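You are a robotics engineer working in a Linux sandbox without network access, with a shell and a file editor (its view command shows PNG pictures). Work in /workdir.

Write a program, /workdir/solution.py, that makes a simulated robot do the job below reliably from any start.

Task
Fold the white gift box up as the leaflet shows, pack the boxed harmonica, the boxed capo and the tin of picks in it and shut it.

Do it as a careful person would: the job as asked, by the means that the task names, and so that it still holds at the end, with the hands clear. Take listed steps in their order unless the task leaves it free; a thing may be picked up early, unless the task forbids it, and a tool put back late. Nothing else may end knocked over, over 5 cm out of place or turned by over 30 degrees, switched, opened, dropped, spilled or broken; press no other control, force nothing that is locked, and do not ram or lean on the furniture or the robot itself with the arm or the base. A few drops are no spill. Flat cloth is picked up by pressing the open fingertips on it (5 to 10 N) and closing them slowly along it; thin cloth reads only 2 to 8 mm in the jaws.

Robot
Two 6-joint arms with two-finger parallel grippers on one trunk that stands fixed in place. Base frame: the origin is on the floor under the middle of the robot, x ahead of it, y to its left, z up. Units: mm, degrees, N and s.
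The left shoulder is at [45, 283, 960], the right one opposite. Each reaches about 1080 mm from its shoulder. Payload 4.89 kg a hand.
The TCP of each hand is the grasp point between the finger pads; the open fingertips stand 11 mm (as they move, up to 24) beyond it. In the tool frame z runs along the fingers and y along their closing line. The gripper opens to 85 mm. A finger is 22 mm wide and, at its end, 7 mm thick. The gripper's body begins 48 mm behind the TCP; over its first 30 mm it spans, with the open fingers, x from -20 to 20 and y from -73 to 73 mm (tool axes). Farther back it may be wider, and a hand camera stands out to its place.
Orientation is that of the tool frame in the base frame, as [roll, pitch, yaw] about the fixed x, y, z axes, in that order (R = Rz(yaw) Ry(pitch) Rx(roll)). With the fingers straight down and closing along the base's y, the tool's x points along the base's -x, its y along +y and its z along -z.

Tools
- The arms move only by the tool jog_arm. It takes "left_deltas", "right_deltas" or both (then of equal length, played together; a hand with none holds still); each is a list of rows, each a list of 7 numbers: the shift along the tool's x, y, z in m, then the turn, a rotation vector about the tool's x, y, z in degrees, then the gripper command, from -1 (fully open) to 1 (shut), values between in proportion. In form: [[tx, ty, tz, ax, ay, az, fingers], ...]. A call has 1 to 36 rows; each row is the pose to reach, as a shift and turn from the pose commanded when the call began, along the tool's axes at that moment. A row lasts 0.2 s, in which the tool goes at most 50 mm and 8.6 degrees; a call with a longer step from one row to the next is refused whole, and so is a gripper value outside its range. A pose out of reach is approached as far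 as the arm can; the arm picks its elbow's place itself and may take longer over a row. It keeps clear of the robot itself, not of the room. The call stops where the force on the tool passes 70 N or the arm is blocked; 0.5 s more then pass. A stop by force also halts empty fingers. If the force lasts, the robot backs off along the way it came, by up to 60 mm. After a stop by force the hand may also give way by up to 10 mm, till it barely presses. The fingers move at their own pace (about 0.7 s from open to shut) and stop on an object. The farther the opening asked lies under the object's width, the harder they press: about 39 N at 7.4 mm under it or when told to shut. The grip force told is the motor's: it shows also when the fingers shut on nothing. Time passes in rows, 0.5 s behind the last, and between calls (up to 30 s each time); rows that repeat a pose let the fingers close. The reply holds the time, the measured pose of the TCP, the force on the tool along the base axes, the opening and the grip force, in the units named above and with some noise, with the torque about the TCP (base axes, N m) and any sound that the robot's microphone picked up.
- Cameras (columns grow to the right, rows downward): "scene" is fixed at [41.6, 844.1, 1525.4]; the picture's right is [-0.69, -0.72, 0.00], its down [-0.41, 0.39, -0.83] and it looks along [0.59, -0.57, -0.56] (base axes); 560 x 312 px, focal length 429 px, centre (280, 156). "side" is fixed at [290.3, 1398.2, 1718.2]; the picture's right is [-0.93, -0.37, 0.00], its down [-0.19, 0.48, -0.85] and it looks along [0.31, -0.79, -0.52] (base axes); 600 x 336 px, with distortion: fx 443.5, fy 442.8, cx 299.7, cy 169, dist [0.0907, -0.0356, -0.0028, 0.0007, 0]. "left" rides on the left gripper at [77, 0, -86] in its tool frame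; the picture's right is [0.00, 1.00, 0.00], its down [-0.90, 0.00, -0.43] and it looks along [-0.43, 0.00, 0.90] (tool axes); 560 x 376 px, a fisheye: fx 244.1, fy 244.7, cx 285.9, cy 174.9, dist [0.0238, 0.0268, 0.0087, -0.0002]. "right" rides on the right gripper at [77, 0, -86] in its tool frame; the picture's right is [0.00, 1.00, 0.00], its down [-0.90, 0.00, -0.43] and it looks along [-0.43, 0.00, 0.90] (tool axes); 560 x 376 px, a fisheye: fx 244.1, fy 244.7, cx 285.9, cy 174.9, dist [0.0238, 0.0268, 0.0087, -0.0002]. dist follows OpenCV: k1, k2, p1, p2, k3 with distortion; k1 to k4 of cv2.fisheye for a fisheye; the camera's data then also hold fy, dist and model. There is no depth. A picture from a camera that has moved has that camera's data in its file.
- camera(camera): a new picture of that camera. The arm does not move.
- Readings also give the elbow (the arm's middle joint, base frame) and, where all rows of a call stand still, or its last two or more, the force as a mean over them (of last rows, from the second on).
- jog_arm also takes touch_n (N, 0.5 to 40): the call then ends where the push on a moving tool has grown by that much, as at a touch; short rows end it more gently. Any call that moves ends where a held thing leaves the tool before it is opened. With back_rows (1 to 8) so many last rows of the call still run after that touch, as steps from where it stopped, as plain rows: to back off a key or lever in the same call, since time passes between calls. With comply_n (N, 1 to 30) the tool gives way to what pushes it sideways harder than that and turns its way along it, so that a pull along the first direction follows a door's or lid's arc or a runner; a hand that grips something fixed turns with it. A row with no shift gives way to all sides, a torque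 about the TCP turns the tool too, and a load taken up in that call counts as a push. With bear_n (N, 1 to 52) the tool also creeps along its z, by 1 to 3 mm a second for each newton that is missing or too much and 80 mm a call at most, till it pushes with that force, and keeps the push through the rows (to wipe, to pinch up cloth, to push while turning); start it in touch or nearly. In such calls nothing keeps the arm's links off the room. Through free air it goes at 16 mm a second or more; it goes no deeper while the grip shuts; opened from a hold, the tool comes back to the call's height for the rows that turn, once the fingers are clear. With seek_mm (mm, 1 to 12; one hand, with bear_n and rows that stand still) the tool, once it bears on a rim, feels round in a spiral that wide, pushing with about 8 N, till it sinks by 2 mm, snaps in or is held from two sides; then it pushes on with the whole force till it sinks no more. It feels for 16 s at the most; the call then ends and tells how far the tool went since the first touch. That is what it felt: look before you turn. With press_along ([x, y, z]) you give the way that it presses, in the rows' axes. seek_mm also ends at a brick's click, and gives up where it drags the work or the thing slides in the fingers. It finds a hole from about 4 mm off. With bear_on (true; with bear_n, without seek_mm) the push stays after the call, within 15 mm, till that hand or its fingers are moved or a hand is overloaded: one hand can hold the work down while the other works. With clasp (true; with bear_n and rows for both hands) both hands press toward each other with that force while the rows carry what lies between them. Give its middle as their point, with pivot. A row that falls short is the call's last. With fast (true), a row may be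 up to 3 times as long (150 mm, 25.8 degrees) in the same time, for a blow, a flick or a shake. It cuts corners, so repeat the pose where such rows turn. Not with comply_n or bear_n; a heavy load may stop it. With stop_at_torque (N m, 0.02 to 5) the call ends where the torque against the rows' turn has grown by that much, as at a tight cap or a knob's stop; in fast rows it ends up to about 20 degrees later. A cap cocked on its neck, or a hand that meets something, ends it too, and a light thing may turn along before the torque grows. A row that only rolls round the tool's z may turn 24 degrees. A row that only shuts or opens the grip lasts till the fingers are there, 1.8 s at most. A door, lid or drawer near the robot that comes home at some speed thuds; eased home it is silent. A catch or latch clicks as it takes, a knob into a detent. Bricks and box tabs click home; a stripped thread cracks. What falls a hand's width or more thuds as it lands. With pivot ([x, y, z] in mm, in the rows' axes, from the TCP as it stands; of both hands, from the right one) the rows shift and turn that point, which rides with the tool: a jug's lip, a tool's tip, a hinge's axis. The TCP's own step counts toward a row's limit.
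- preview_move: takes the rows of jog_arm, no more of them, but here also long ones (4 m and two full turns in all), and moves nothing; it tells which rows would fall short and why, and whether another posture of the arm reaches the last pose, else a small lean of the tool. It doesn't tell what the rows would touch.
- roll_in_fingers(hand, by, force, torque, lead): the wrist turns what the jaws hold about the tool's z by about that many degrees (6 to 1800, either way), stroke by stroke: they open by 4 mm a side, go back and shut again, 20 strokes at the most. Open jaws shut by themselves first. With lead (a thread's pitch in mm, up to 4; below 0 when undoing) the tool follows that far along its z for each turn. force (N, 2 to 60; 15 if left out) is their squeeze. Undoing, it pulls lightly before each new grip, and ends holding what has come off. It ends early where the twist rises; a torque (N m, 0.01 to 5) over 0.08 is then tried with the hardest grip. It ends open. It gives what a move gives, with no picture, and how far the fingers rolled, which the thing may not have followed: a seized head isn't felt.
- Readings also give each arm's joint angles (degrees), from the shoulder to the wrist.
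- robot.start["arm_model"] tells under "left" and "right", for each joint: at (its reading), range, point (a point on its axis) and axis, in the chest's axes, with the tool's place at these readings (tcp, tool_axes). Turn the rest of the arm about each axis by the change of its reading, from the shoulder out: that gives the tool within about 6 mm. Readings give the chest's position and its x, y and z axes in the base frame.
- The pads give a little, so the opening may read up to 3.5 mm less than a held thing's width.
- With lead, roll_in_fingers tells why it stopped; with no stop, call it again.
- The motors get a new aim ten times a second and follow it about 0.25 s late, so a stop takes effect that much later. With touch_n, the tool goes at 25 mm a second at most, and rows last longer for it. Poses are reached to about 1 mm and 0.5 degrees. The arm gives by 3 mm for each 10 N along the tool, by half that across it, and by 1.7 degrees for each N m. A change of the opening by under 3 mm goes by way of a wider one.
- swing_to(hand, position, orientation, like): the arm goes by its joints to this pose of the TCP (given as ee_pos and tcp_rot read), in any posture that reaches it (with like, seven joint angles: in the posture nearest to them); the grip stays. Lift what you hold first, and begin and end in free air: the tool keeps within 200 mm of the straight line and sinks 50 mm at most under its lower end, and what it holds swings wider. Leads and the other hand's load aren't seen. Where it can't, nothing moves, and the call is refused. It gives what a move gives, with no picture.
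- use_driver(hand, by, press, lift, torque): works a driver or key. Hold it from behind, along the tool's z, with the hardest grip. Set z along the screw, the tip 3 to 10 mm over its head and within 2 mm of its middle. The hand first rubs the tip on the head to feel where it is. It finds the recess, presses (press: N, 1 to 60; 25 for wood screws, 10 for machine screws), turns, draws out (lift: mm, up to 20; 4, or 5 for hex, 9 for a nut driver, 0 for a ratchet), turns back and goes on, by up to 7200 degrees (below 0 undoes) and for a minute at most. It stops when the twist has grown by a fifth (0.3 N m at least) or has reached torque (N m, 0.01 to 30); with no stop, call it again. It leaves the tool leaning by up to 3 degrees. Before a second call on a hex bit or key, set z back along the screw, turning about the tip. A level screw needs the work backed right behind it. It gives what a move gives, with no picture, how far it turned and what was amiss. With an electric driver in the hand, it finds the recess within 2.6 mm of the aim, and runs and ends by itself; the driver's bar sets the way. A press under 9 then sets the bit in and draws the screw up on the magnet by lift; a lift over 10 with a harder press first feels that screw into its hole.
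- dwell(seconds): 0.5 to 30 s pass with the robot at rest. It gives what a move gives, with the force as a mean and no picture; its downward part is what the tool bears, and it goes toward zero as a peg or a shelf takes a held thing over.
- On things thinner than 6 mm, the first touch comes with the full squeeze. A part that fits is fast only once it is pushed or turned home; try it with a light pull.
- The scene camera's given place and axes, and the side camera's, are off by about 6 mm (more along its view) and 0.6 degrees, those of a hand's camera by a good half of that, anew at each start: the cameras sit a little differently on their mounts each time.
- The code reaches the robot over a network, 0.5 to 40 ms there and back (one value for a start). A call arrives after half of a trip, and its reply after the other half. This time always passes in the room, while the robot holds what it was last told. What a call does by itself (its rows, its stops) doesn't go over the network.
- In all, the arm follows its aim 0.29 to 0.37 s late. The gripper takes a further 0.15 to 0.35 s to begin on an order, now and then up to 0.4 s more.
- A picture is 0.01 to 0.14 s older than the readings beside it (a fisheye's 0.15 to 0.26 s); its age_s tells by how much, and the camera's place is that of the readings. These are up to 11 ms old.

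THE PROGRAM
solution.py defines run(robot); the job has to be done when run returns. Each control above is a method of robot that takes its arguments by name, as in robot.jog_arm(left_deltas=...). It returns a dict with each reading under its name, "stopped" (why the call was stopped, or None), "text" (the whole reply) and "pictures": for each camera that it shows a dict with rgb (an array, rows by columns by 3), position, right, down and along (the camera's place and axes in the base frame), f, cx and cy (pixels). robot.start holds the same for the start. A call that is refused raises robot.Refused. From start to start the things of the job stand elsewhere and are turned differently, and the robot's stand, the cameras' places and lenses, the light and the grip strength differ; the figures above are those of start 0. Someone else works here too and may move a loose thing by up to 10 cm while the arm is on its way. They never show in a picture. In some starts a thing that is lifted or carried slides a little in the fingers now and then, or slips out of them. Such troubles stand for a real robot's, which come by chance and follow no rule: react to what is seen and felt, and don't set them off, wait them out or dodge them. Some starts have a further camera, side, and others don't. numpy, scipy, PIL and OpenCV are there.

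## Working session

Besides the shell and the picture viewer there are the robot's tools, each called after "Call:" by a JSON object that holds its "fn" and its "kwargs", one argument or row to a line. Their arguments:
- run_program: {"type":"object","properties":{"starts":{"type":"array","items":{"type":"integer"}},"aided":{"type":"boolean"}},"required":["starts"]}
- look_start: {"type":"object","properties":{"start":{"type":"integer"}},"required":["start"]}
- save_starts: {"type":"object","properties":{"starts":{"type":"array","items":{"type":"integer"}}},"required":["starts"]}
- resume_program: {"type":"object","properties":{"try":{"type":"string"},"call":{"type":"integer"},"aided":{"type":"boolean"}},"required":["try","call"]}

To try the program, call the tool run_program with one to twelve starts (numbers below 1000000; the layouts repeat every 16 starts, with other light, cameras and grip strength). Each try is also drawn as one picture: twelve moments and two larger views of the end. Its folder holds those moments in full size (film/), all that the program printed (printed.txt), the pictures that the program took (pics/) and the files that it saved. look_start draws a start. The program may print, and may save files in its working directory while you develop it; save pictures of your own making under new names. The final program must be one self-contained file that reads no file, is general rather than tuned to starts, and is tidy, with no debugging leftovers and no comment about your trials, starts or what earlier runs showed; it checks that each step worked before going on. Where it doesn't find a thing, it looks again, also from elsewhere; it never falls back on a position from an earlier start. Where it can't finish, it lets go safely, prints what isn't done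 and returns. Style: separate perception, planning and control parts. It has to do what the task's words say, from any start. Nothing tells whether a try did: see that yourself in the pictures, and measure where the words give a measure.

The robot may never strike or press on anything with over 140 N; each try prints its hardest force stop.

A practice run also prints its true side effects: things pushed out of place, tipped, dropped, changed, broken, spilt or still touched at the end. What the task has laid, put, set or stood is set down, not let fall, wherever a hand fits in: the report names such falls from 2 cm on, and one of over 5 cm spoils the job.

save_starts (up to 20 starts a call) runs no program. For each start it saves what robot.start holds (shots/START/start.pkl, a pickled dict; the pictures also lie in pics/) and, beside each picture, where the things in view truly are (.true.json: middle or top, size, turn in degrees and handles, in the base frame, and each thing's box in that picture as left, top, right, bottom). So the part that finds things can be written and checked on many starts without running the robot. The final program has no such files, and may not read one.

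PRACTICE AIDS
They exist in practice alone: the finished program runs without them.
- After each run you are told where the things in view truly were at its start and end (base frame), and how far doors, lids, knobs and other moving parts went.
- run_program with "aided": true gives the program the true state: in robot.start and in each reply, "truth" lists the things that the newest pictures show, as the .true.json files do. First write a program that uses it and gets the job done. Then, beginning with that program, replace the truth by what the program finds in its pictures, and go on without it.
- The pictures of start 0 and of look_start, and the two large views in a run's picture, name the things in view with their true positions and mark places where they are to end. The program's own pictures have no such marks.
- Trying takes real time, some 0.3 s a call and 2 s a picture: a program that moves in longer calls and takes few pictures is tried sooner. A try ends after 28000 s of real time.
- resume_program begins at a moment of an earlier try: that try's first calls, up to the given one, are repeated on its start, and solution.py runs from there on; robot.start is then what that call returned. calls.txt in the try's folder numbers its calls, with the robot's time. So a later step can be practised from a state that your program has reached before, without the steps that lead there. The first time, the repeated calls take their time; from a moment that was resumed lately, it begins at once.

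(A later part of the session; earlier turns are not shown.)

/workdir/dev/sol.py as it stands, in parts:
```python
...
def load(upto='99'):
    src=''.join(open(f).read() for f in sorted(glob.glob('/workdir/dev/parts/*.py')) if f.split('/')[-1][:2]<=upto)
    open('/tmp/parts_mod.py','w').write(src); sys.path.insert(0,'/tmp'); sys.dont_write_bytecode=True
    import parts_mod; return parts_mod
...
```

```bash
cd /workdir; python3 - <<'E'
import glob,os,json
import numpy as np
from PIL import Image,ImageDraw
d='runs/079_start63'
pics=sorted(glob.glob(d+'/pics/*.png'),key=lambda p:int(os.path.basename(p).split('_')[0]))[-15:]
sheet=Image.new('RGB',(5*320,3*215))
for k,p in enumerate(pics):
    j=json.load(open(p[:-4]+'.json')); print(os.path.basename(p),np.round(j['position']),end='; ')
    im=Image.open(p).convert('RGB').resize((320,215)); ImageDraw.Draw(im).text((4,4),os.path.basename(p),fill='yellow'); sheet.paste(im,(320*(k%5),215*(k//5)))
sheet.save('dev/fail63.png')
E
echo; tail -52 runs/079_start63/calls.txt | awk '{printf "%s:%s%s ",$1,$2,substr($4,1,1)}'
```

```text
250_left.png [607. 205. 893.]; 252_left.png [650. 231. 962.]; 254_left.png [602. 208. 893.]; 258_left.png [649. 204. 960.]; 260_left.png [604. 208. 892.]; 262_left.png [649. 233. 962.]; 264_left.png [606. 207. 889.]; 267_left.png [651. 204. 962.]; 269_left.png [605. 207. 891.]; 271_left.png [649. 227. 960.]; 273_left.png [604. 207. 892.]; 276_left.png [649. 205. 959.]; 278_left.png [604. 206. 893.]; 280_left.png [649. 231. 960.]; 283_left.png [605. 206. 894.]; 
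199:510.8j 200:510.8c 201:513.3j 202:513.3c 203:517.0j 204:517.0c 205:519.3j 206:521.5j 207:523.5j 208:525.6j 209:527.5j 210:529.5j 211:532.9j 212:532.9c 213:535.6j 214:535.6c 215:537.5j 216:537.5c 217:540.0j 218:540.0c 219:541.8j 220:541.9c 221:544.4j 222:546.9j 223:546.9c 224:548.7j 225:548.8c 226:551.2j 227:551.3c 228:553.1j 229:553.1c 230:555.5j 231:558.0j 232:558.0c 233:559.8j 234:559.8c 235:562.3j 236:562.3c 237:564.2j 238:564.2c 239:567.0j 240:569.5j 241:569.5c 242:571.3j 243:571.4c 244:573.8j 245:573.8c 246:575.7j 247:575.7c 248:578.7j 249:580.9j 250:582.3j 
```

View /workdir/dev/fail63.png

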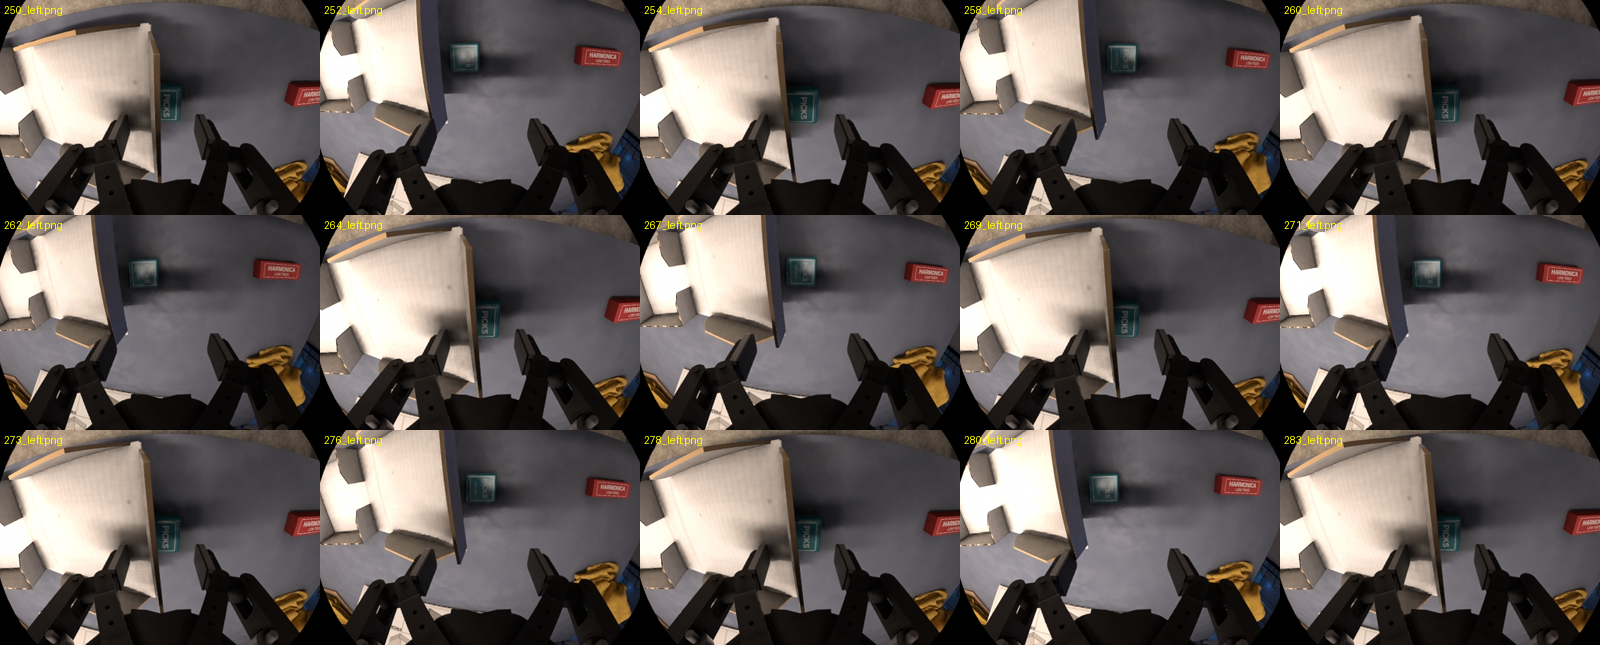

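```bash
cd /workdir && ls && ls dev dev/parts
```

```text
dev
pics
runs
shots
solution.py
start0
v
dev:
b
cam.py
dry.py
e1.py
fail63.png
final_v1.py
final_v2.py
final_v3.py
final_v4.py
k
kin.py
l
leaflet_views.png
lib0.py
lib0_shut.py
m.py
mk
mm.py
mock.py
old
p
packed_074.png
parts
parts_v3
retries_074.png
s1_sides.py
s2_ears.py
s3_roll.py
sol.py
sum.py
t39.py
tail.py
texp.py
tfit.py
tgain.py
titem.py
titem2.py
tscan.py
tsurvey.py
ttuck.py
unused.py
x1.py
x2.py

dev/parts:
00_head.py
10_shapes.py
20_seeing.py
25_eyes.py
30_planning.py
40_hands.py
45_bench.py
50_setting.py
55_folding.py
60_packing.py
70_shutting.py
```

```bash
cd /workdir && cat dev/parts/00_head.py dev/parts/10_shapes.py
```

```text
"""Fold the gift box as its leaflet shows, pack the harmonica, capo and tin, and shut it.

The file has five parts: the shapes of the things, perception, planning, control and the job.
Units are mm, degrees, N and s. The box frame has its origin on the table under the middle of
the box's floor, y toward the lid and z up.
"""
import re
from dataclasses import dataclass, field
from itertools import product

import cv2
import numpy as np
from scipy.ndimage import gaussian_filter1d
from scipy.optimize import least_squares
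from scipy.spatial.transform import Rotation

HANDS = ("left", "right")
SIDE_OF = {"left": 1, "right": -1}
X, Y, UP = np.eye(3)
DOWN = np.diag([-1.0, 1.0, -1.0])  # fingers straight down, closing along y


class Unfinished(Exception):
    """A step of the job could not be done."""


def vec(*values):
    return np.array(values, float)


def unit(vectors):
    return vectors / (np.linalg.norm(vectors, axis=-1, keepdims=True) + 1e-12)


def cos(degrees):
    return np.cos(np.radians(degrees))


def sin(degrees):
    return np.sin(np.radians(degrees))


def turn(rotation_vector):
    return Rotation.from_rotvec(rotation_vector, degrees=True).as_matrix()


def turn_between(start, end):
    """The rotation vector, in the axes of start, that leads to end."""
    return Rotation.from_matrix(start.T @ end).as_rotvec(degrees=True)


def wrap(angle, period=360):
    return (angle + period / 2) % period - period / 2


@dataclass(frozen=True)
class Frame:
    """A place and heading on the table."""

    x: float = 0.0
    y: float = 0.0
    z: float = 0.0
    yaw: float = 0.0

    @property
    def origin(self):
        return vec(self.x, self.y, self.z)

    @property
    def axes(self):
        c, s = cos(self.yaw), sin(self.yaw)
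        return np.array([[c, -s, 0], [s, c, 0], [0, 0, 1]])

    def to_base(self, points):
        return np.asarray(points) @ self.axes.T + self.origin

    def from_base(self, points):
        return (np.asarray(points) - self.origin) @ self.axes

    def moved(self, x=0.0, y=0.0, yaw=0.0, z=0.0):
        return Frame(self.x + x, self.y + y, self.z + z, self.yaw + yaw)


# ---------------------------------------------------------------------------- shapes

CARD = 2.8
NEAR, FAR = -1, 1
FRONT, BACK = -1, 1
MIDDLE = vec(0, 74, 0)  # of the flat blank


@dataclass(frozen=True)
class Panel:
    """A piece of the flat blank: what it hangs on, a point of that crease, the way out, its outline.

    The floor and the back wall hang on nothing: the crease between them stays on the table.
    """

    parent: str
    crease: tuple
    outward: tuple
    outline: tuple


def paired(part, side):
    return f"{'near' if side == NEAR else 'far'} {part}"


def ear_of(side, end):
    return paired("front ear" if end == FRONT else "back ear", side)


def blank_panels():
    def symmetric(*half):
        return (*half, *((-x, y) for x, y in half[::-1]))

    panels = {
        "floor": Panel("", (0, 86.5), (0, -1), symmetric((81.5, -86.5), (81.5, 86.5))),
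        "front wall": Panel("floor", (0, -86.5), (0, -1), symmetric((81, -86.5), (81, -139.5))),
        "wall top": Panel("front wall", (0, -139.5), (0, -1), symmetric((79, -139.5), (79, -146.3))),
        "inner wall": Panel("wall top", (0, -146.3), (0, -1), symmetric(
            (77, -146.3), (74.5, -196), (60, -196), (60, -199), (27, -199), (27, -196))),
        "back wall": Panel("", (0, 86.5), (0, 1), symmetric((79.7, 86.5), (79.7, 139.7))),
        "lid": Panel("back wall", (0, 139.7), (0, 1), symmetric((77, 139.7), (77, 302.8))),
        "flap": Panel("lid", (0, 302.8), (0, 1), symmetric((71, 302.8), (60, 347))),
    }
    wing = ((77, 147.5), (86, 149.5), (96, 156), (107, 170), (121, 195), (121, 279), (77, 296))
    ear = ((83, 83), (131, 83), (131, 125), (121.5, 142.7), (83, 142.7))
    for side in (NEAR, FAR):
        panels[paired("side", side)] = Panel("floor", (81.5 * side, 0), (side, 0), tuple(
            (x * side, y) for x, y in ((81.5, -83), (132.7, -83), (132.7, 83), (81.5, 83))))
        panels[paired("wing", side)] = Panel("lid", (77 * side, 237), (side, 0), tuple((x * side, y) for x, y in wing))
        for end in (FRONT, BACK):
            panels[ear_of(side, end)] = Panel(paired("side", side), (106.5 * side, 83 * end), (0, end), tuple(
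                (x * side, y * end) for x, y in ear))
    return panels


PANELS = blank_panels()


LATCHED = {"front wall": 89.6, "wall top": 79, "inner wall": 100,
           "near side": 89, "far side": 89, "near front ear": 90, "far front ear": 90}


def lineage(name):
    """The panel and all that it hangs on."""
    return [name, *lineage(PANELS[name].parent)] if name else []


@dataclass
class Box:
    """Where the box stands and how far each crease is folded."""

    frame: Frame
    angles: dict = field(default_factory=dict)
    _placements: tuple = field(default=None, repr=False)

    def with_angles(self, angles):
        return Box(self.frame, {**self.angles, **angles})

    def loose_creases(self):
        """Those that are bent and that the front wall's tabs do not keep in place."""
        is_latched = LATCHED.items() <= self.angles.items()
        return [name for name, angle in self.angles.items() if abs(angle) > 4 and not (is_latched and name in LATCHED)]

    def placements(self):
        """For each panel, the rotation and shift that take it from the flat blank into the box frame."""
        if self._placements is None:
            placed = {"": (np.eye(3), CARD / 2 * UP)}
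            for name, panel in PANELS.items():
                rotation, shift = placed[panel.parent]
                (x, y), crease = panel.outward, vec(*panel.crease, 0)
                fold = turn(self.angles.get(name, 0) * vec(y, -x, 0))
                placed[name] = rotation @ fold, shift + rotation @ (crease - fold @ crease)
            self._placements = tuple(map(np.array, zip(*map(placed.get, PANELS))))
        return self._placements

    def place(self, numbers, points):
        """Where these points of the flat blank are, each on the panel of its number."""
        rotations, shifts = self.placements()
        return np.einsum("nij,nj->ni", rotations[numbers], points) + shifts[numbers]

    def spot(self, name, reach):
        """The point of a panel at this reach from its crease, the way out and the way its inside faces."""
        panel = PANELS[name]
        rotation, shift = (part[list(PANELS).index(name)] for part in self.placements())
        outward = rotation @ vec(*panel.outward, 0)
        return rotation @ vec(*panel.crease, 0) + shift + reach * outward, outward, rotation[:, 2]


@dataclass(frozen=True)
class Item:
    """A thing to pack: its width, length and height, and the colour of its wrapping."""

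    name: str
    size: tuple
    hue: float
    hue_range: float
    saturation: float


HARMONICA = Item("harmonica", (31, 105, 21), 357, 20, 0.3)
CAPO = Item("capo", (36, 75, 18), 50, 20, 0.38)
TIN = Item("tin of picks", (44, 44, 17), 166, 36, 0.12)
ITEMS = (TIN, HARMONICA, CAPO)
```

```bash
cd /workdir && cat dev/parts/20_seeing.py dev/parts/25_eyes.py
```

```text
# ---------------------------------------------------------------------------- perception

TABLE_HEIGHTS = range(680, 821, 20)
BLOOM = 0.6  # pixels by which white card looks wider than it is
GREY = 120  # the table's brightness in a balanced picture
MOUNT_SPREAD = vec(3.5, 3.5, 3.5, 0.4, 0.4, 0.4)


class Picture:
    """A picture of a hand's fisheye camera."""

    def __init__(self, hand, data):
        self.hand = hand
        self.raw = np.asarray(data["rgb"], np.float32)
        self.rgb, self.light = self.raw, self.raw.mean(axis=2)
        self.focal, self.centre, self.bend = vec(data["f"], data["fy"]), vec(data["cx"], data["cy"]), vec(*data["dist"])
        self.given = vec(*data["position"]), np.column_stack([data["right"], data["down"], data["along"]])
        self.position, self.axes = self.given

    def balance(self, table_colour):
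        """Undo the camera's brightness and colour cast, given the colour in which it shows the grey table."""
        self.rgb = self.raw * GREY / np.float32(table_colour)
        self.light = self.rgb.mean(axis=2)

    def set_mount(self, mount):
        """Correct the camera's given pose by a shift and a turn in its own axes."""
        position, axes = self.given
        self.position, self.axes = position + axes @ mount[:3], axes @ turn(mount[3:])

    def project(self, points):
        local = (np.asarray(points) - self.position) @ self.axes
        radius = np.hypot(local[..., 0], local[..., 1]) + 1e-9
        angle = np.arctan2(radius, local[..., 2])
        bent = angle * np.polyval([*self.bend[::-1], 1], np.minimum(angle, 1.3) ** 2)
        return self.centre + self.focal * local[..., :2] * (bent / radius)[..., None]

    def on_level(self, pixels, height):
        """The points at this height that the pixels show."""
        lens = np.array([[self.focal[0], 0, self.centre[0]], [0, self.focal[1], self.centre[1]], [0, 0, 1]])
        flat = cv2.fisheye.undistortPoints(np.reshape(pixels, (-1, 1, 2)).astype(float), lens, self.bend)
        rays = np.column_stack([flat[:, 0], np.ones(len(flat))]) @ self.axes.T
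        return self.position + rays * ((height - self.position[2]) / rays[:, 2])[:, None]


def sampled(image, pixels):
    """The image at a grid of pixels, black outside of it."""
    pixels = pixels.astype(np.float32)
    return cv2.remap(image, pixels[..., 0], pixels[..., 1], cv2.INTER_LINEAR)


def level_grid(xs, ys, height):
    return np.stack([*np.meshgrid(xs, ys, indexing="ij"), np.full((len(xs), len(ys)), height)], axis=-1)


class Blank:
    """The flat blank as a map of its panels and as points along their rims."""

    CORNER = vec(-150, -220)

    def __init__(self):
        self.map = np.full((590, 300), -1, np.int16)
        for number, panel in enumerate(PANELS.values()):
            cv2.fillPoly(self.map, [np.round((panel.outline - self.CORNER) * 16).astype(np.int32)], number, shift=4)
        rims = [(number, *rim) for number, panel in enumerate(PANELS.values()) for rim in self._rim(panel)]
        self.panel, self.point, self.outward = map(np.array, zip(*rims))
        beyond = self.point[:, None] + self.outward[:, None] * vec(2, 4, 7)[:, None]
        self.is_cut = (self.panel_at(beyond) < 0).all(axis=1)

    def panel_at(self, points):
        """The number of the panel at each point, or -1."""
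        cells = np.round(np.clip(points[..., :2] - self.CORNER, 0, (299, 589))).astype(int)
        return self.map[cells[..., 1], cells[..., 0]]

    @staticmethod
    def _rim(panel):
        corners = np.array([(*corner, 0) for corner in panel.outline], float)
        following = np.roll(corners, -1, axis=0)
        winding = np.sign(np.cross(corners, following)[:, 2].sum())
        for start, end in zip(corners, following):
            length = np.linalg.norm(end - start)
            along, count = (end - start) / length, int((length - 2) // 5)
            for place in length / 2 + 5 * (np.arange(count) - (count - 1) / 2):
                yield start + place * along, winding * np.cross(along, UP)


BLANK = Blank()


def white_spots(picture, points):
    """How white the picture is at these points, from 0 for the table to 1 for card, and which of them it shows."""
    light = sampled(picture.rgb.min(axis=2), picture.project(points))
    grey, white = np.percentile(light[light > 0.15 * light.max()], (50, 99))
    return np.clip(2 * (light - grey) / (white - grey + 1) - 0.3, 0, 1), light > 0.4 * grey


def find_blank(pictures, heights=TABLE_HEIGHTS):
    """The frame of the flat blank to within a few mm, by sliding its shape over the table."""
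    cell, half = 6, 52
    xs, ys = np.arange(150, 1450, cell), np.arange(-800, 800, cell)
    offsets = level_grid(*[np.arange(-half, half + 1) * cell] * 2, 0)
    shapes = {}
    for yaw in range(-180, 180, 4):
        inside = (BLANK.panel_at(Frame(yaw=yaw).from_base(offsets) + MIDDLE) >= 0).astype(np.float32)
        outer = cv2.dilate(inside, np.ones((5, 5))) - inside
        inner = inside - cv2.erode(inside, np.ones((5, 5)))
        shapes[yaw] = (inner / inner.sum() + inside / inside.sum()) / 2 - outer / outer.sum()
    best_score, best = 0.4, None
    for height in heights:
        white, shown = np.sum([white_spots(picture, level_grid(xs, ys, height)) for picture in pictures], axis=0)
        white = (white / np.maximum(shown, 1)).astype(np.float32)
        for yaw, shape in shapes.items():
            _, score, _, (column, row) = cv2.minMaxLoc(cv2.matchTemplate(white, shape, cv2.TM_CCORR))
            if score > best_score:
                origin = Frame(xs[row + half], ys[column + half], height, yaw).to_base(-MIDDLE)
                best_score, best = score, Frame(*origin, yaw)
    return best


class Edges:
    """The rims of a box that a picture should show.

    Card that faces up is lighter than standing card or the table. So each rim has a polarity:
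    1 where the light falls across it, -1 where it rises, 0 where only the colour may change.
    """

    def __init__(self, box, picture, names=PANELS):
        self.picture = picture
        rotations, shifts = box.placements()
        eyes = np.einsum("pij,pi->pj", rotations, box.frame.from_base(picture.position) - shifts)
        faces = np.vstack([rotations[:, :, 2] * np.sign(eyes[:, 2:]), np.zeros(3)])  # the last is the background
        chosen = np.flatnonzero(np.isin(BLANK.panel, [list(PANELS).index(name) for name in names]))
        panel, outward, is_cut = BLANK.panel[chosen], BLANK.outward[chosen], BLANK.is_cut[chosen]
        sight = unit(eyes[panel] - BLANK.point[chosen])
        to_face = np.outer(np.sign(sight[:, 2]), UP) * CARD / 2
        aside = unit(np.cross(np.cross(UP, outward), sight)) * np.sign(sight[:, 2:])

        def first_met(points):
            """The first other panel on the line of sight through each point, and whether it lies before the point."""
            ends = np.einsum("pij,pni->pnj", rotations, box.place(panel, points) - shifts[:, None])
            share = eyes[:, 2:] / (eyes[:, 2:] - ends[..., 2] + 1e-9)
            numbers = np.arange(len(PANELS))[:, None]
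            met = BLANK.panel_at(eyes[:, None] + share[..., None] * (ends - eyes[:, None])) == numbers
            share = np.where(met & (share > 0) & (numbers != panel), share, np.inf)
            return np.where(np.isinf(share.min(axis=0)), -1, share.argmin(axis=0)), share.min(axis=0) < 0.99

        rim = BLANK.point[chosen] + to_face
        hidden = first_met(rim - 3 * outward - aside)[1]
        next_to, beyond = (first_met(rim + distance * aside)[0] for distance in (3, 6))
        contrast = np.maximum(faces[panel, 2], 0) - np.maximum(faces[beyond, 2], 0)
        polarity = np.sign(contrast) * (np.abs(contrast) > 0.45)
        shows_cut = (sight * outward).sum(axis=1) > 0
        rim -= 2 * to_face * (shows_cut & is_cut & (polarity < 1))[:, None]
        in_corner = ~is_cut & (beyond >= 0) & (sight[:, 2] > 0)
        rim += 3 * outward * (in_corner * np.where(polarity > 0, -1, 0))[:, None]
        distinct = (next_to == beyond) & ((faces[panel] * faces[beyond]).sum(axis=1) < 0.8)
        keep = ~hidden & distinct & (np.abs(sight[:, 2]) > 0.1) & ~(in_corner & (polarity < 1))
        self.panel, self.flat, self.polarity = panel[keep], rim[keep], polarity[keep]
        self.weight = np.where(in_corner | (polarity == 0), 0.25, 0.5)[keep]
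        self.start = self.pixels(box)
        along = self.pixels(box, np.cross(outward[keep], UP)) - self.start
        across = unit(along[:, ::-1] * (1, -1))
        self.across = across * np.sign((across * (self.pixels(box, aside[keep]) - self.start)).sum(axis=1))[:, None]

    def pixels(self, box, offset=0):
        return self.picture.project(box.frame.to_base(box.place(self.panel, self.flat + offset)))

    def steepness(self, reach):
        """The offsets in pixels across the rims, and how sharply the picture changes at each; 0 on the black hands."""
        offsets = np.arange(-reach - 4, reach + 4.1, 0.5)
        if not len(self.panel):
            return offsets[8:-8], np.zeros((0, len(offsets) - 16))
        colours = sampled(self.picture.rgb, self.start[:, None] + self.across[:, None] * offsets[:, None])
        light, polarity = colours.mean(axis=2), self.polarity[:, None]
        fall, tint = (-4 * gaussian_filter1d(channel, 1.6, axis=1, order=1)[:, 8:-8]
                      for channel in (light, colours[..., 0] - colours[..., 2]))
        sides = np.array([np.maximum(light[:, :-16], light[:, 4:-12]), np.minimum(light[:, 12:-4], light[:, 16:])])
        plausible = (sides.min(axis=0) > np.maximum(0.2 * sides.max(axis=0), 36)) & (sides.max(axis=0) > 55 + 35 * np.abs(polarity))
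        change = np.where(polarity == 0, np.hypot(fall, 1.5 * tint), polarity * fall)
        return offsets[8:-8], plausible * (np.maximum(change, 0) / (light.max(axis=1, keepdims=True) + 20) + 1e-3)

    def search(self, reach):
        """Find each rim in the picture, within this many pixels."""
        offsets, steep = self.steepness(reach + 0.5)
        offsets, before, peak, after = offsets[1:-1], steep[:, :-2], steep[:, 1:-1], steep[:, 2:]
        is_peak = (peak > 0.06) & (peak >= before) & (peak >= after) & (np.minimum(before, after) > 0)
        merit = is_peak * (np.minimum(peak, 0.25) * (1 - 0.5 * (offsets / reach) ** 2) + 0.3 * peak)
        best = np.arange(len(merit)), merit.argmax(axis=1)
        self.found, self.in_view = is_peak[best], (peak > 0).any(axis=1)
        self.offset = (offsets + 0.25 * (after - before) / np.maximum(2 * peak - before - after, 1e-6))[best]
        return self

    def misses(self, box, bloom):
        """How many pixels the found rims lie outside of those of this box."""
        return (self.offset - bloom * self.polarity - ((self.pixels(box) - self.start) * self.across).sum(axis=1))[self.found]


@dataclass
class Fit:
    """A box as fitted, the number of rim points that it meets, and their share of those in view."""

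    box: Box
    met: int
    share: float

    @property
    def is_good(self):
        return self.met >= 70 and self.share >= 0.45


def fit_edges(pictures, model, spread, reaches, names=PANELS):
    """Fit model(values) -> box to the pictures; the values are expected within about spread of zero."""
    spread = np.append(spread, 0.25)
    values = np.zeros(len(spread))
    for reach in reaches:
        box = model(values[:-1])
        edges = [Edges(box, picture, names).search(reach) for picture in pictures]
        weights = np.concatenate([rims.weight[rims.found] for rims in edges])

        def misses(guess):
            box = model(guess[:-1])
            return np.concatenate([rims.misses(box, BLOOM + guess[-1]) for rims in edges])

        def cost(guess):
            off = misses(guess) / (0.25 + reach / 8)
            return np.concatenate([weights * np.sign(off) * np.sqrt(np.log1p(off ** 2)), guess / spread])

        values = least_squares(cost, values, x_scale=spread, max_nfev=15).x
    met = int((np.abs(misses(values)) < 1.2).sum())
    return Fit(model(values[:-1]), met, met / (sum(rims.in_view.sum() for rims in edges) + 1))


def calibrate(pictures, frame, height_spread):
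    """Find the flat blank exactly, and with it how the two cameras sit on their hands."""
    mounts = {}

    def model(values):
        mounts.update(zip(HANDS, values[4:].reshape(2, 6)))
        for picture in pictures:
            picture.set_mount(mounts[picture.hand])
        return Box(frame.moved(*values[:4]))

    return fit_edges(pictures, model, [10, 10, 3, height_spread, *MOUNT_SPREAD, *MOUNT_SPREAD], (14, 10, 6, 3, 2)), mounts


def search_frame(box, pictures, names, span):
    """The box, moved by up to span to where its rims best part white from dark."""
    steps = np.linspace(-span, span, 2 * int(span / 6) + 1)
    shifts = level_grid(steps, steps, 0).reshape(-1, 1, 3)
    edges = [Edges(box, picture, names) for picture in pictures]
    best_score, best = -np.inf, box
    for yaw in np.linspace(-span / 4, span / 4, 2 * int(span / 12) + 1):
        frame, score = box.frame.moved(yaw=yaw), np.zeros(len(shifts))
        for rims in (rims for rims in edges if len(rims.panel)):
            pixels = rims.picture.project(frame.to_base(box.place(rims.panel, rims.flat)) + shifts)
            inside, outside = (sampled(rims.picture.light, pixels + way * 4 * rims.across) for way in (-1, 1))
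            fall = rims.polarity * (inside - outside) / (np.maximum(inside, outside) + 1)
            score += np.where(fall < 0.78, np.clip(fall, 0, 0.3), 0).sum(axis=1)
        if score.max() > best_score:
            best_score, best = score.max(), Box(frame.moved(*shifts[score.argmax(), 0, :2]), box.angles)
    return best


def lit_area(box, picture):
    """A picture of how far the card that the camera would see faces up."""
    rotations, shifts = box.placements()
    points = box.place(BLANK.panel, BLANK.point)
    pixels = np.round(picture.project(box.frame.to_base(points))).astype(np.int32)
    eye = box.frame.from_base(picture.position)
    lit = np.zeros(picture.light.shape, np.float32)
    for number in sorted(range(len(PANELS)), key=lambda number: points[BLANK.panel == number, 2].mean()):
        normal = rotations[number, :, 2]
        facing_up = normal[2] * np.sign(normal @ (eye - shifts[number]))
        cv2.fillPoly(lit, [pixels[BLANK.panel == number]], float(np.clip(2 * facing_up - 0.6, 0, 1)))
    return lit


def search_angles(box, pictures, ranges, names):
    """The box with the creases at the angles that best explain the light areas and the named panels' rims."""
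    whiteness = [np.clip(4 * (picture.rgb.min(axis=2) / GREY - 1.12), -1, 1) * (picture.light > 40) for picture in pictures]

    def score(candidate):
        steep = np.concatenate([Edges(candidate, picture, names).steepness(1.5)[1].max(axis=1) for picture in pictures])
        areas = sum((lit_area(candidate, picture) * white).sum() for picture, white in zip(pictures, whiteness))
        return np.clip(steep, 0, 0.2).sum() / (len(steep) + 15) + areas / 8000

    def best_of(choices):
        return max((box.with_angles(dict(zip(ranges, angles))) for angles in product(*choices)), key=score)

    step = 2 if len(ranges) == 1 else 5
    box = best_of(np.arange(low, high + 1, step) for low, high in ranges.values())
    return best_of(box.angles[name] + np.arange(1 - step, step) for name in ranges)


def track_box(box, pictures, ranges, span=0):
    """Find the box anew. The creases in ranges may lie anywhere in theirs; the others have moved little."""
    def refined(box, creases, reaches, names):
        def model(values):
            angles = {name: box.angles[name] + change for name, change in zip(creases, values[3:])}
            return Box(box.frame.moved(*values[:3]), {**box.angles, **angles})

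        return fit_edges(pictures, model, [4, 4, 1.5] + [2] * len(creases), reaches, names)

    carried = [name for name in PANELS if set(ranges) & set(lineage(name))]
    steady = [name for name in PANELS if name not in carried]
    if span:
        box = search_frame(box, pictures, steady, span)
    box = refined(box, [], (9, 5), steady).box
    if ranges:
        box = search_angles(box, pictures, ranges, carried)
    return refined(box, sorted({*box.loose_creases(), *ranges}), (5, 3, 2), PANELS)


def table_colour(pictures, blank):
    """The colour that a camera gives to the grey table around the blank."""
    points = blank.frame.to_base((BLANK.point + 25 * BLANK.outward)[BLANK.is_cut])
    colours = np.concatenate([sampled(picture.raw, picture.project(points[None]))[0] for picture in pictures])
    colours = colours[colours.mean(axis=1) > 50]
    return np.median(colours, axis=0) if len(colours) else GREY


class Table:
    """Where the table top is bare, and where its near edge runs."""

    CELL = 4
    XS, YS = np.arange(400, 1200, CELL), np.arange(-700, 700, CELL)

    def __init__(self, pictures, blank):
        self.height = blank.frame.z
        self.grid = grid = level_grid(self.XS, self.YS, self.height)
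        covered = (BLANK.panel_at(blank.frame.from_base(grid)) >= 0).astype(np.uint8)
        around = (cv2.dilate(covered, np.ones((31, 31))) > cv2.dilate(covered, np.ones((7, 7)))) & (grid[..., 0] > blank.frame.x)
        bare_votes, other_votes = np.zeros((2, *covered.shape))
        for picture in pictures:
            colours = cv2.blur(sampled(picture.rgb, picture.project(grid)), (2, 2))
            light = colours.mean(axis=2)
            tint = colours / (light[..., None] + 1)
            steep = picture.position[2] - self.height > 0.6 * np.linalg.norm(grid - picture.position, axis=2)
            shown = cv2.erode(((light > 42) & steep).astype(np.uint8), np.ones((3, 3))) > 0
            if (around & shown).sum() > 300:
                bare = np.linalg.norm(tint - np.median(tint[around & shown], axis=0), axis=2) < 0.09
                bare &= light < min(1.45 * np.median(light[around & shown]), 0.93 * picture.light.max())
                bare_votes += bare & shown
                other_votes += ~bare & shown
        self.bare = bare_votes > 0.4 * other_votes
        self.other = (other_votes > 0) & ~self.bare & (covered == 0)

    def near_edge(self):
        """The x of the edge that faces the robot, or None."""
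        starts = [self.XS[row] - self.CELL / 2
                  for bare, other in zip(self.bare.T, self.other.T) for row in range(6, len(bare) - 8)
                  if bare[row:row + 8].all() and other[row - 6:row].all() and not bare[:row].sum() > 10]
        return float(np.median(starts)) if len(starts) > 20 else None

    def things_besides(self, sightings, edge):
        """Points of the table that are taken by anything but the blank and these items."""
        other = cv2.morphologyEx(self.other.astype(np.uint8), cv2.MORPH_OPEN, np.ones((5, 5))) > 0
        return self.grid[other & ~self._under(sightings, 20) & (self.grid[..., 0] > edge + 10)]

    def room_without(self, gone, added):
        """A function that tells how far points are from anything but bare table, after some items have moved."""
        bare = (self.bare | self._under(gone, 12)) & ~self._under(added, 0)
        room = cv2.distanceTransform(bare.astype(np.uint8), cv2.DIST_L2, 5) * self.CELL

        def room_at(points):
            cells = np.clip((points - self.grid[0, 0])[:, :2] / self.CELL, 0, np.subtract(room.shape, 1))
            return room[tuple(np.round(cells).astype(int).T)]

        return room_at

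    def forget(self, sighting):
        self.bare |= self._under([sighting], 12)

    def _under(self, sightings, margin):
        under = np.zeros_like(self.bare)
        for sighting in sightings:
            under |= (np.abs(sighting.frame.from_base(self.grid)[..., :2]) < vec(*sighting.size[:2]) / 2 + margin).all(axis=2)
        return under


@dataclass
class Sighting:
    """An item as it lies: the middle of its foot, its width, length and height, and how well that fits."""

    frame: Frame
    size: tuple
    misfit: float = 0.0

    def corners(self):
        return self.frame.to_base(np.array(list(np.ndindex(2, 2, 2))) * self.size - vec(*self.size[:2], 0) / 2)


def coloured_patches(picture, item):
    """The outlines of the patches that have the item's colour."""
    colours = cv2.GaussianBlur(picture.rgb, (0, 0), 0.7)
    hue, saturation, value = cv2.cvtColor(colours, cv2.COLOR_RGB2HSV).transpose(2, 0, 1)
    mask = (np.abs(wrap(hue - item.hue)) < item.hue_range) & (saturation * value > item.saturation * (value + 15))
    mask = cv2.morphologyEx(mask.astype(np.uint8), cv2.MORPH_CLOSE, np.ones((5, 5)))
    outlines, _ = cv2.findContours(mask, cv2.RETR_EXTERNAL, cv2.CHAIN_APPROX_SIMPLE)
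    return [outline[:, 0].astype(float) for outline in outlines if cv2.contourArea(outline) > 120]


def find_item(picture, item, level):
    """The item where it lies on this level, on whichever face, or None."""
    directions = np.array([(cos(angle), sin(angle)) for angle in range(0, 360, 10)]).T
    sightings = []
    for outline in coloured_patches(picture, item):
        extent = (outline @ directions).max(axis=0) + 0.5
        for height in set(item.size):
            width, length = sorted(np.delete(item.size, item.size.index(height)).tolist())
            ground = picture.on_level(outline, level + 0.6 * height)[:, :2]
            (x, y), sides, yaw = cv2.minAreaRect(ground.astype(np.float32))
            is_below = unit(picture.position - (x, y, level))[2] > 0.55
            if not (is_below and all(0.7 * size < side < size + 2.5 * height for size, side in zip((width, length), sorted(sides)))):
                continue

            def misses(place):
                corners = Sighting(Frame(*place[:2], level, place[2]), (width, length, height)).corners()
                off = (picture.project(corners) @ directions).max(axis=0) - extent
                return off - np.clip(off.mean(), 0, 2)  # a patch looks smaller on white card

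            fit = min((least_squares(misses, (x, y, yaw + more), loss="soft_l1") for more in (0, 90)), key=lambda fit: fit.cost)
            frame = Frame(*fit.x[:2], level, wrap(fit.x[2], 180))
            misfit = np.sqrt(np.mean(fit.fun ** 2)) * np.linalg.norm(frame.origin - picture.position) / picture.focal[0]
            sightings.append(Sighting(frame, (width, length, height), misfit * (1 if height == item.size[2] else 1.5)))
    return min((sighting for sighting in sightings if sighting.misfit < 2.6), key=lambda s: s.misfit, default=None)


def best_sighting(pictures, item, level):
    """The sighting that is nearest and fits best, or None."""
    sightings = [((1 + sighting.misfit) * np.linalg.norm(picture.position - sighting.frame.origin) ** 2, sighting)
                 for picture in pictures if (sighting := find_item(picture, item, level))]
    return min(sightings, key=lambda pair: pair[0], default=(0, None))[1]


class Eyes:
    """Takes pictures with the hands' cameras and keeps what is known about their mounts and colours."""

    def __init__(self, robot):
        self.robot = robot
        self.mounts = {hand: np.zeros(6) for hand in HANDS}
        self.table_colours = dict.fromkeys(HANDS, GREY)

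    def take(self, hand):
        return self.corrected(Picture(hand, self.robot.camera(camera=hand)["pictures"][hand]))

    def corrected(self, picture):
        picture.set_mount(self.mounts[picture.hand])
        picture.balance(self.table_colours[picture.hand])
        return picture
```

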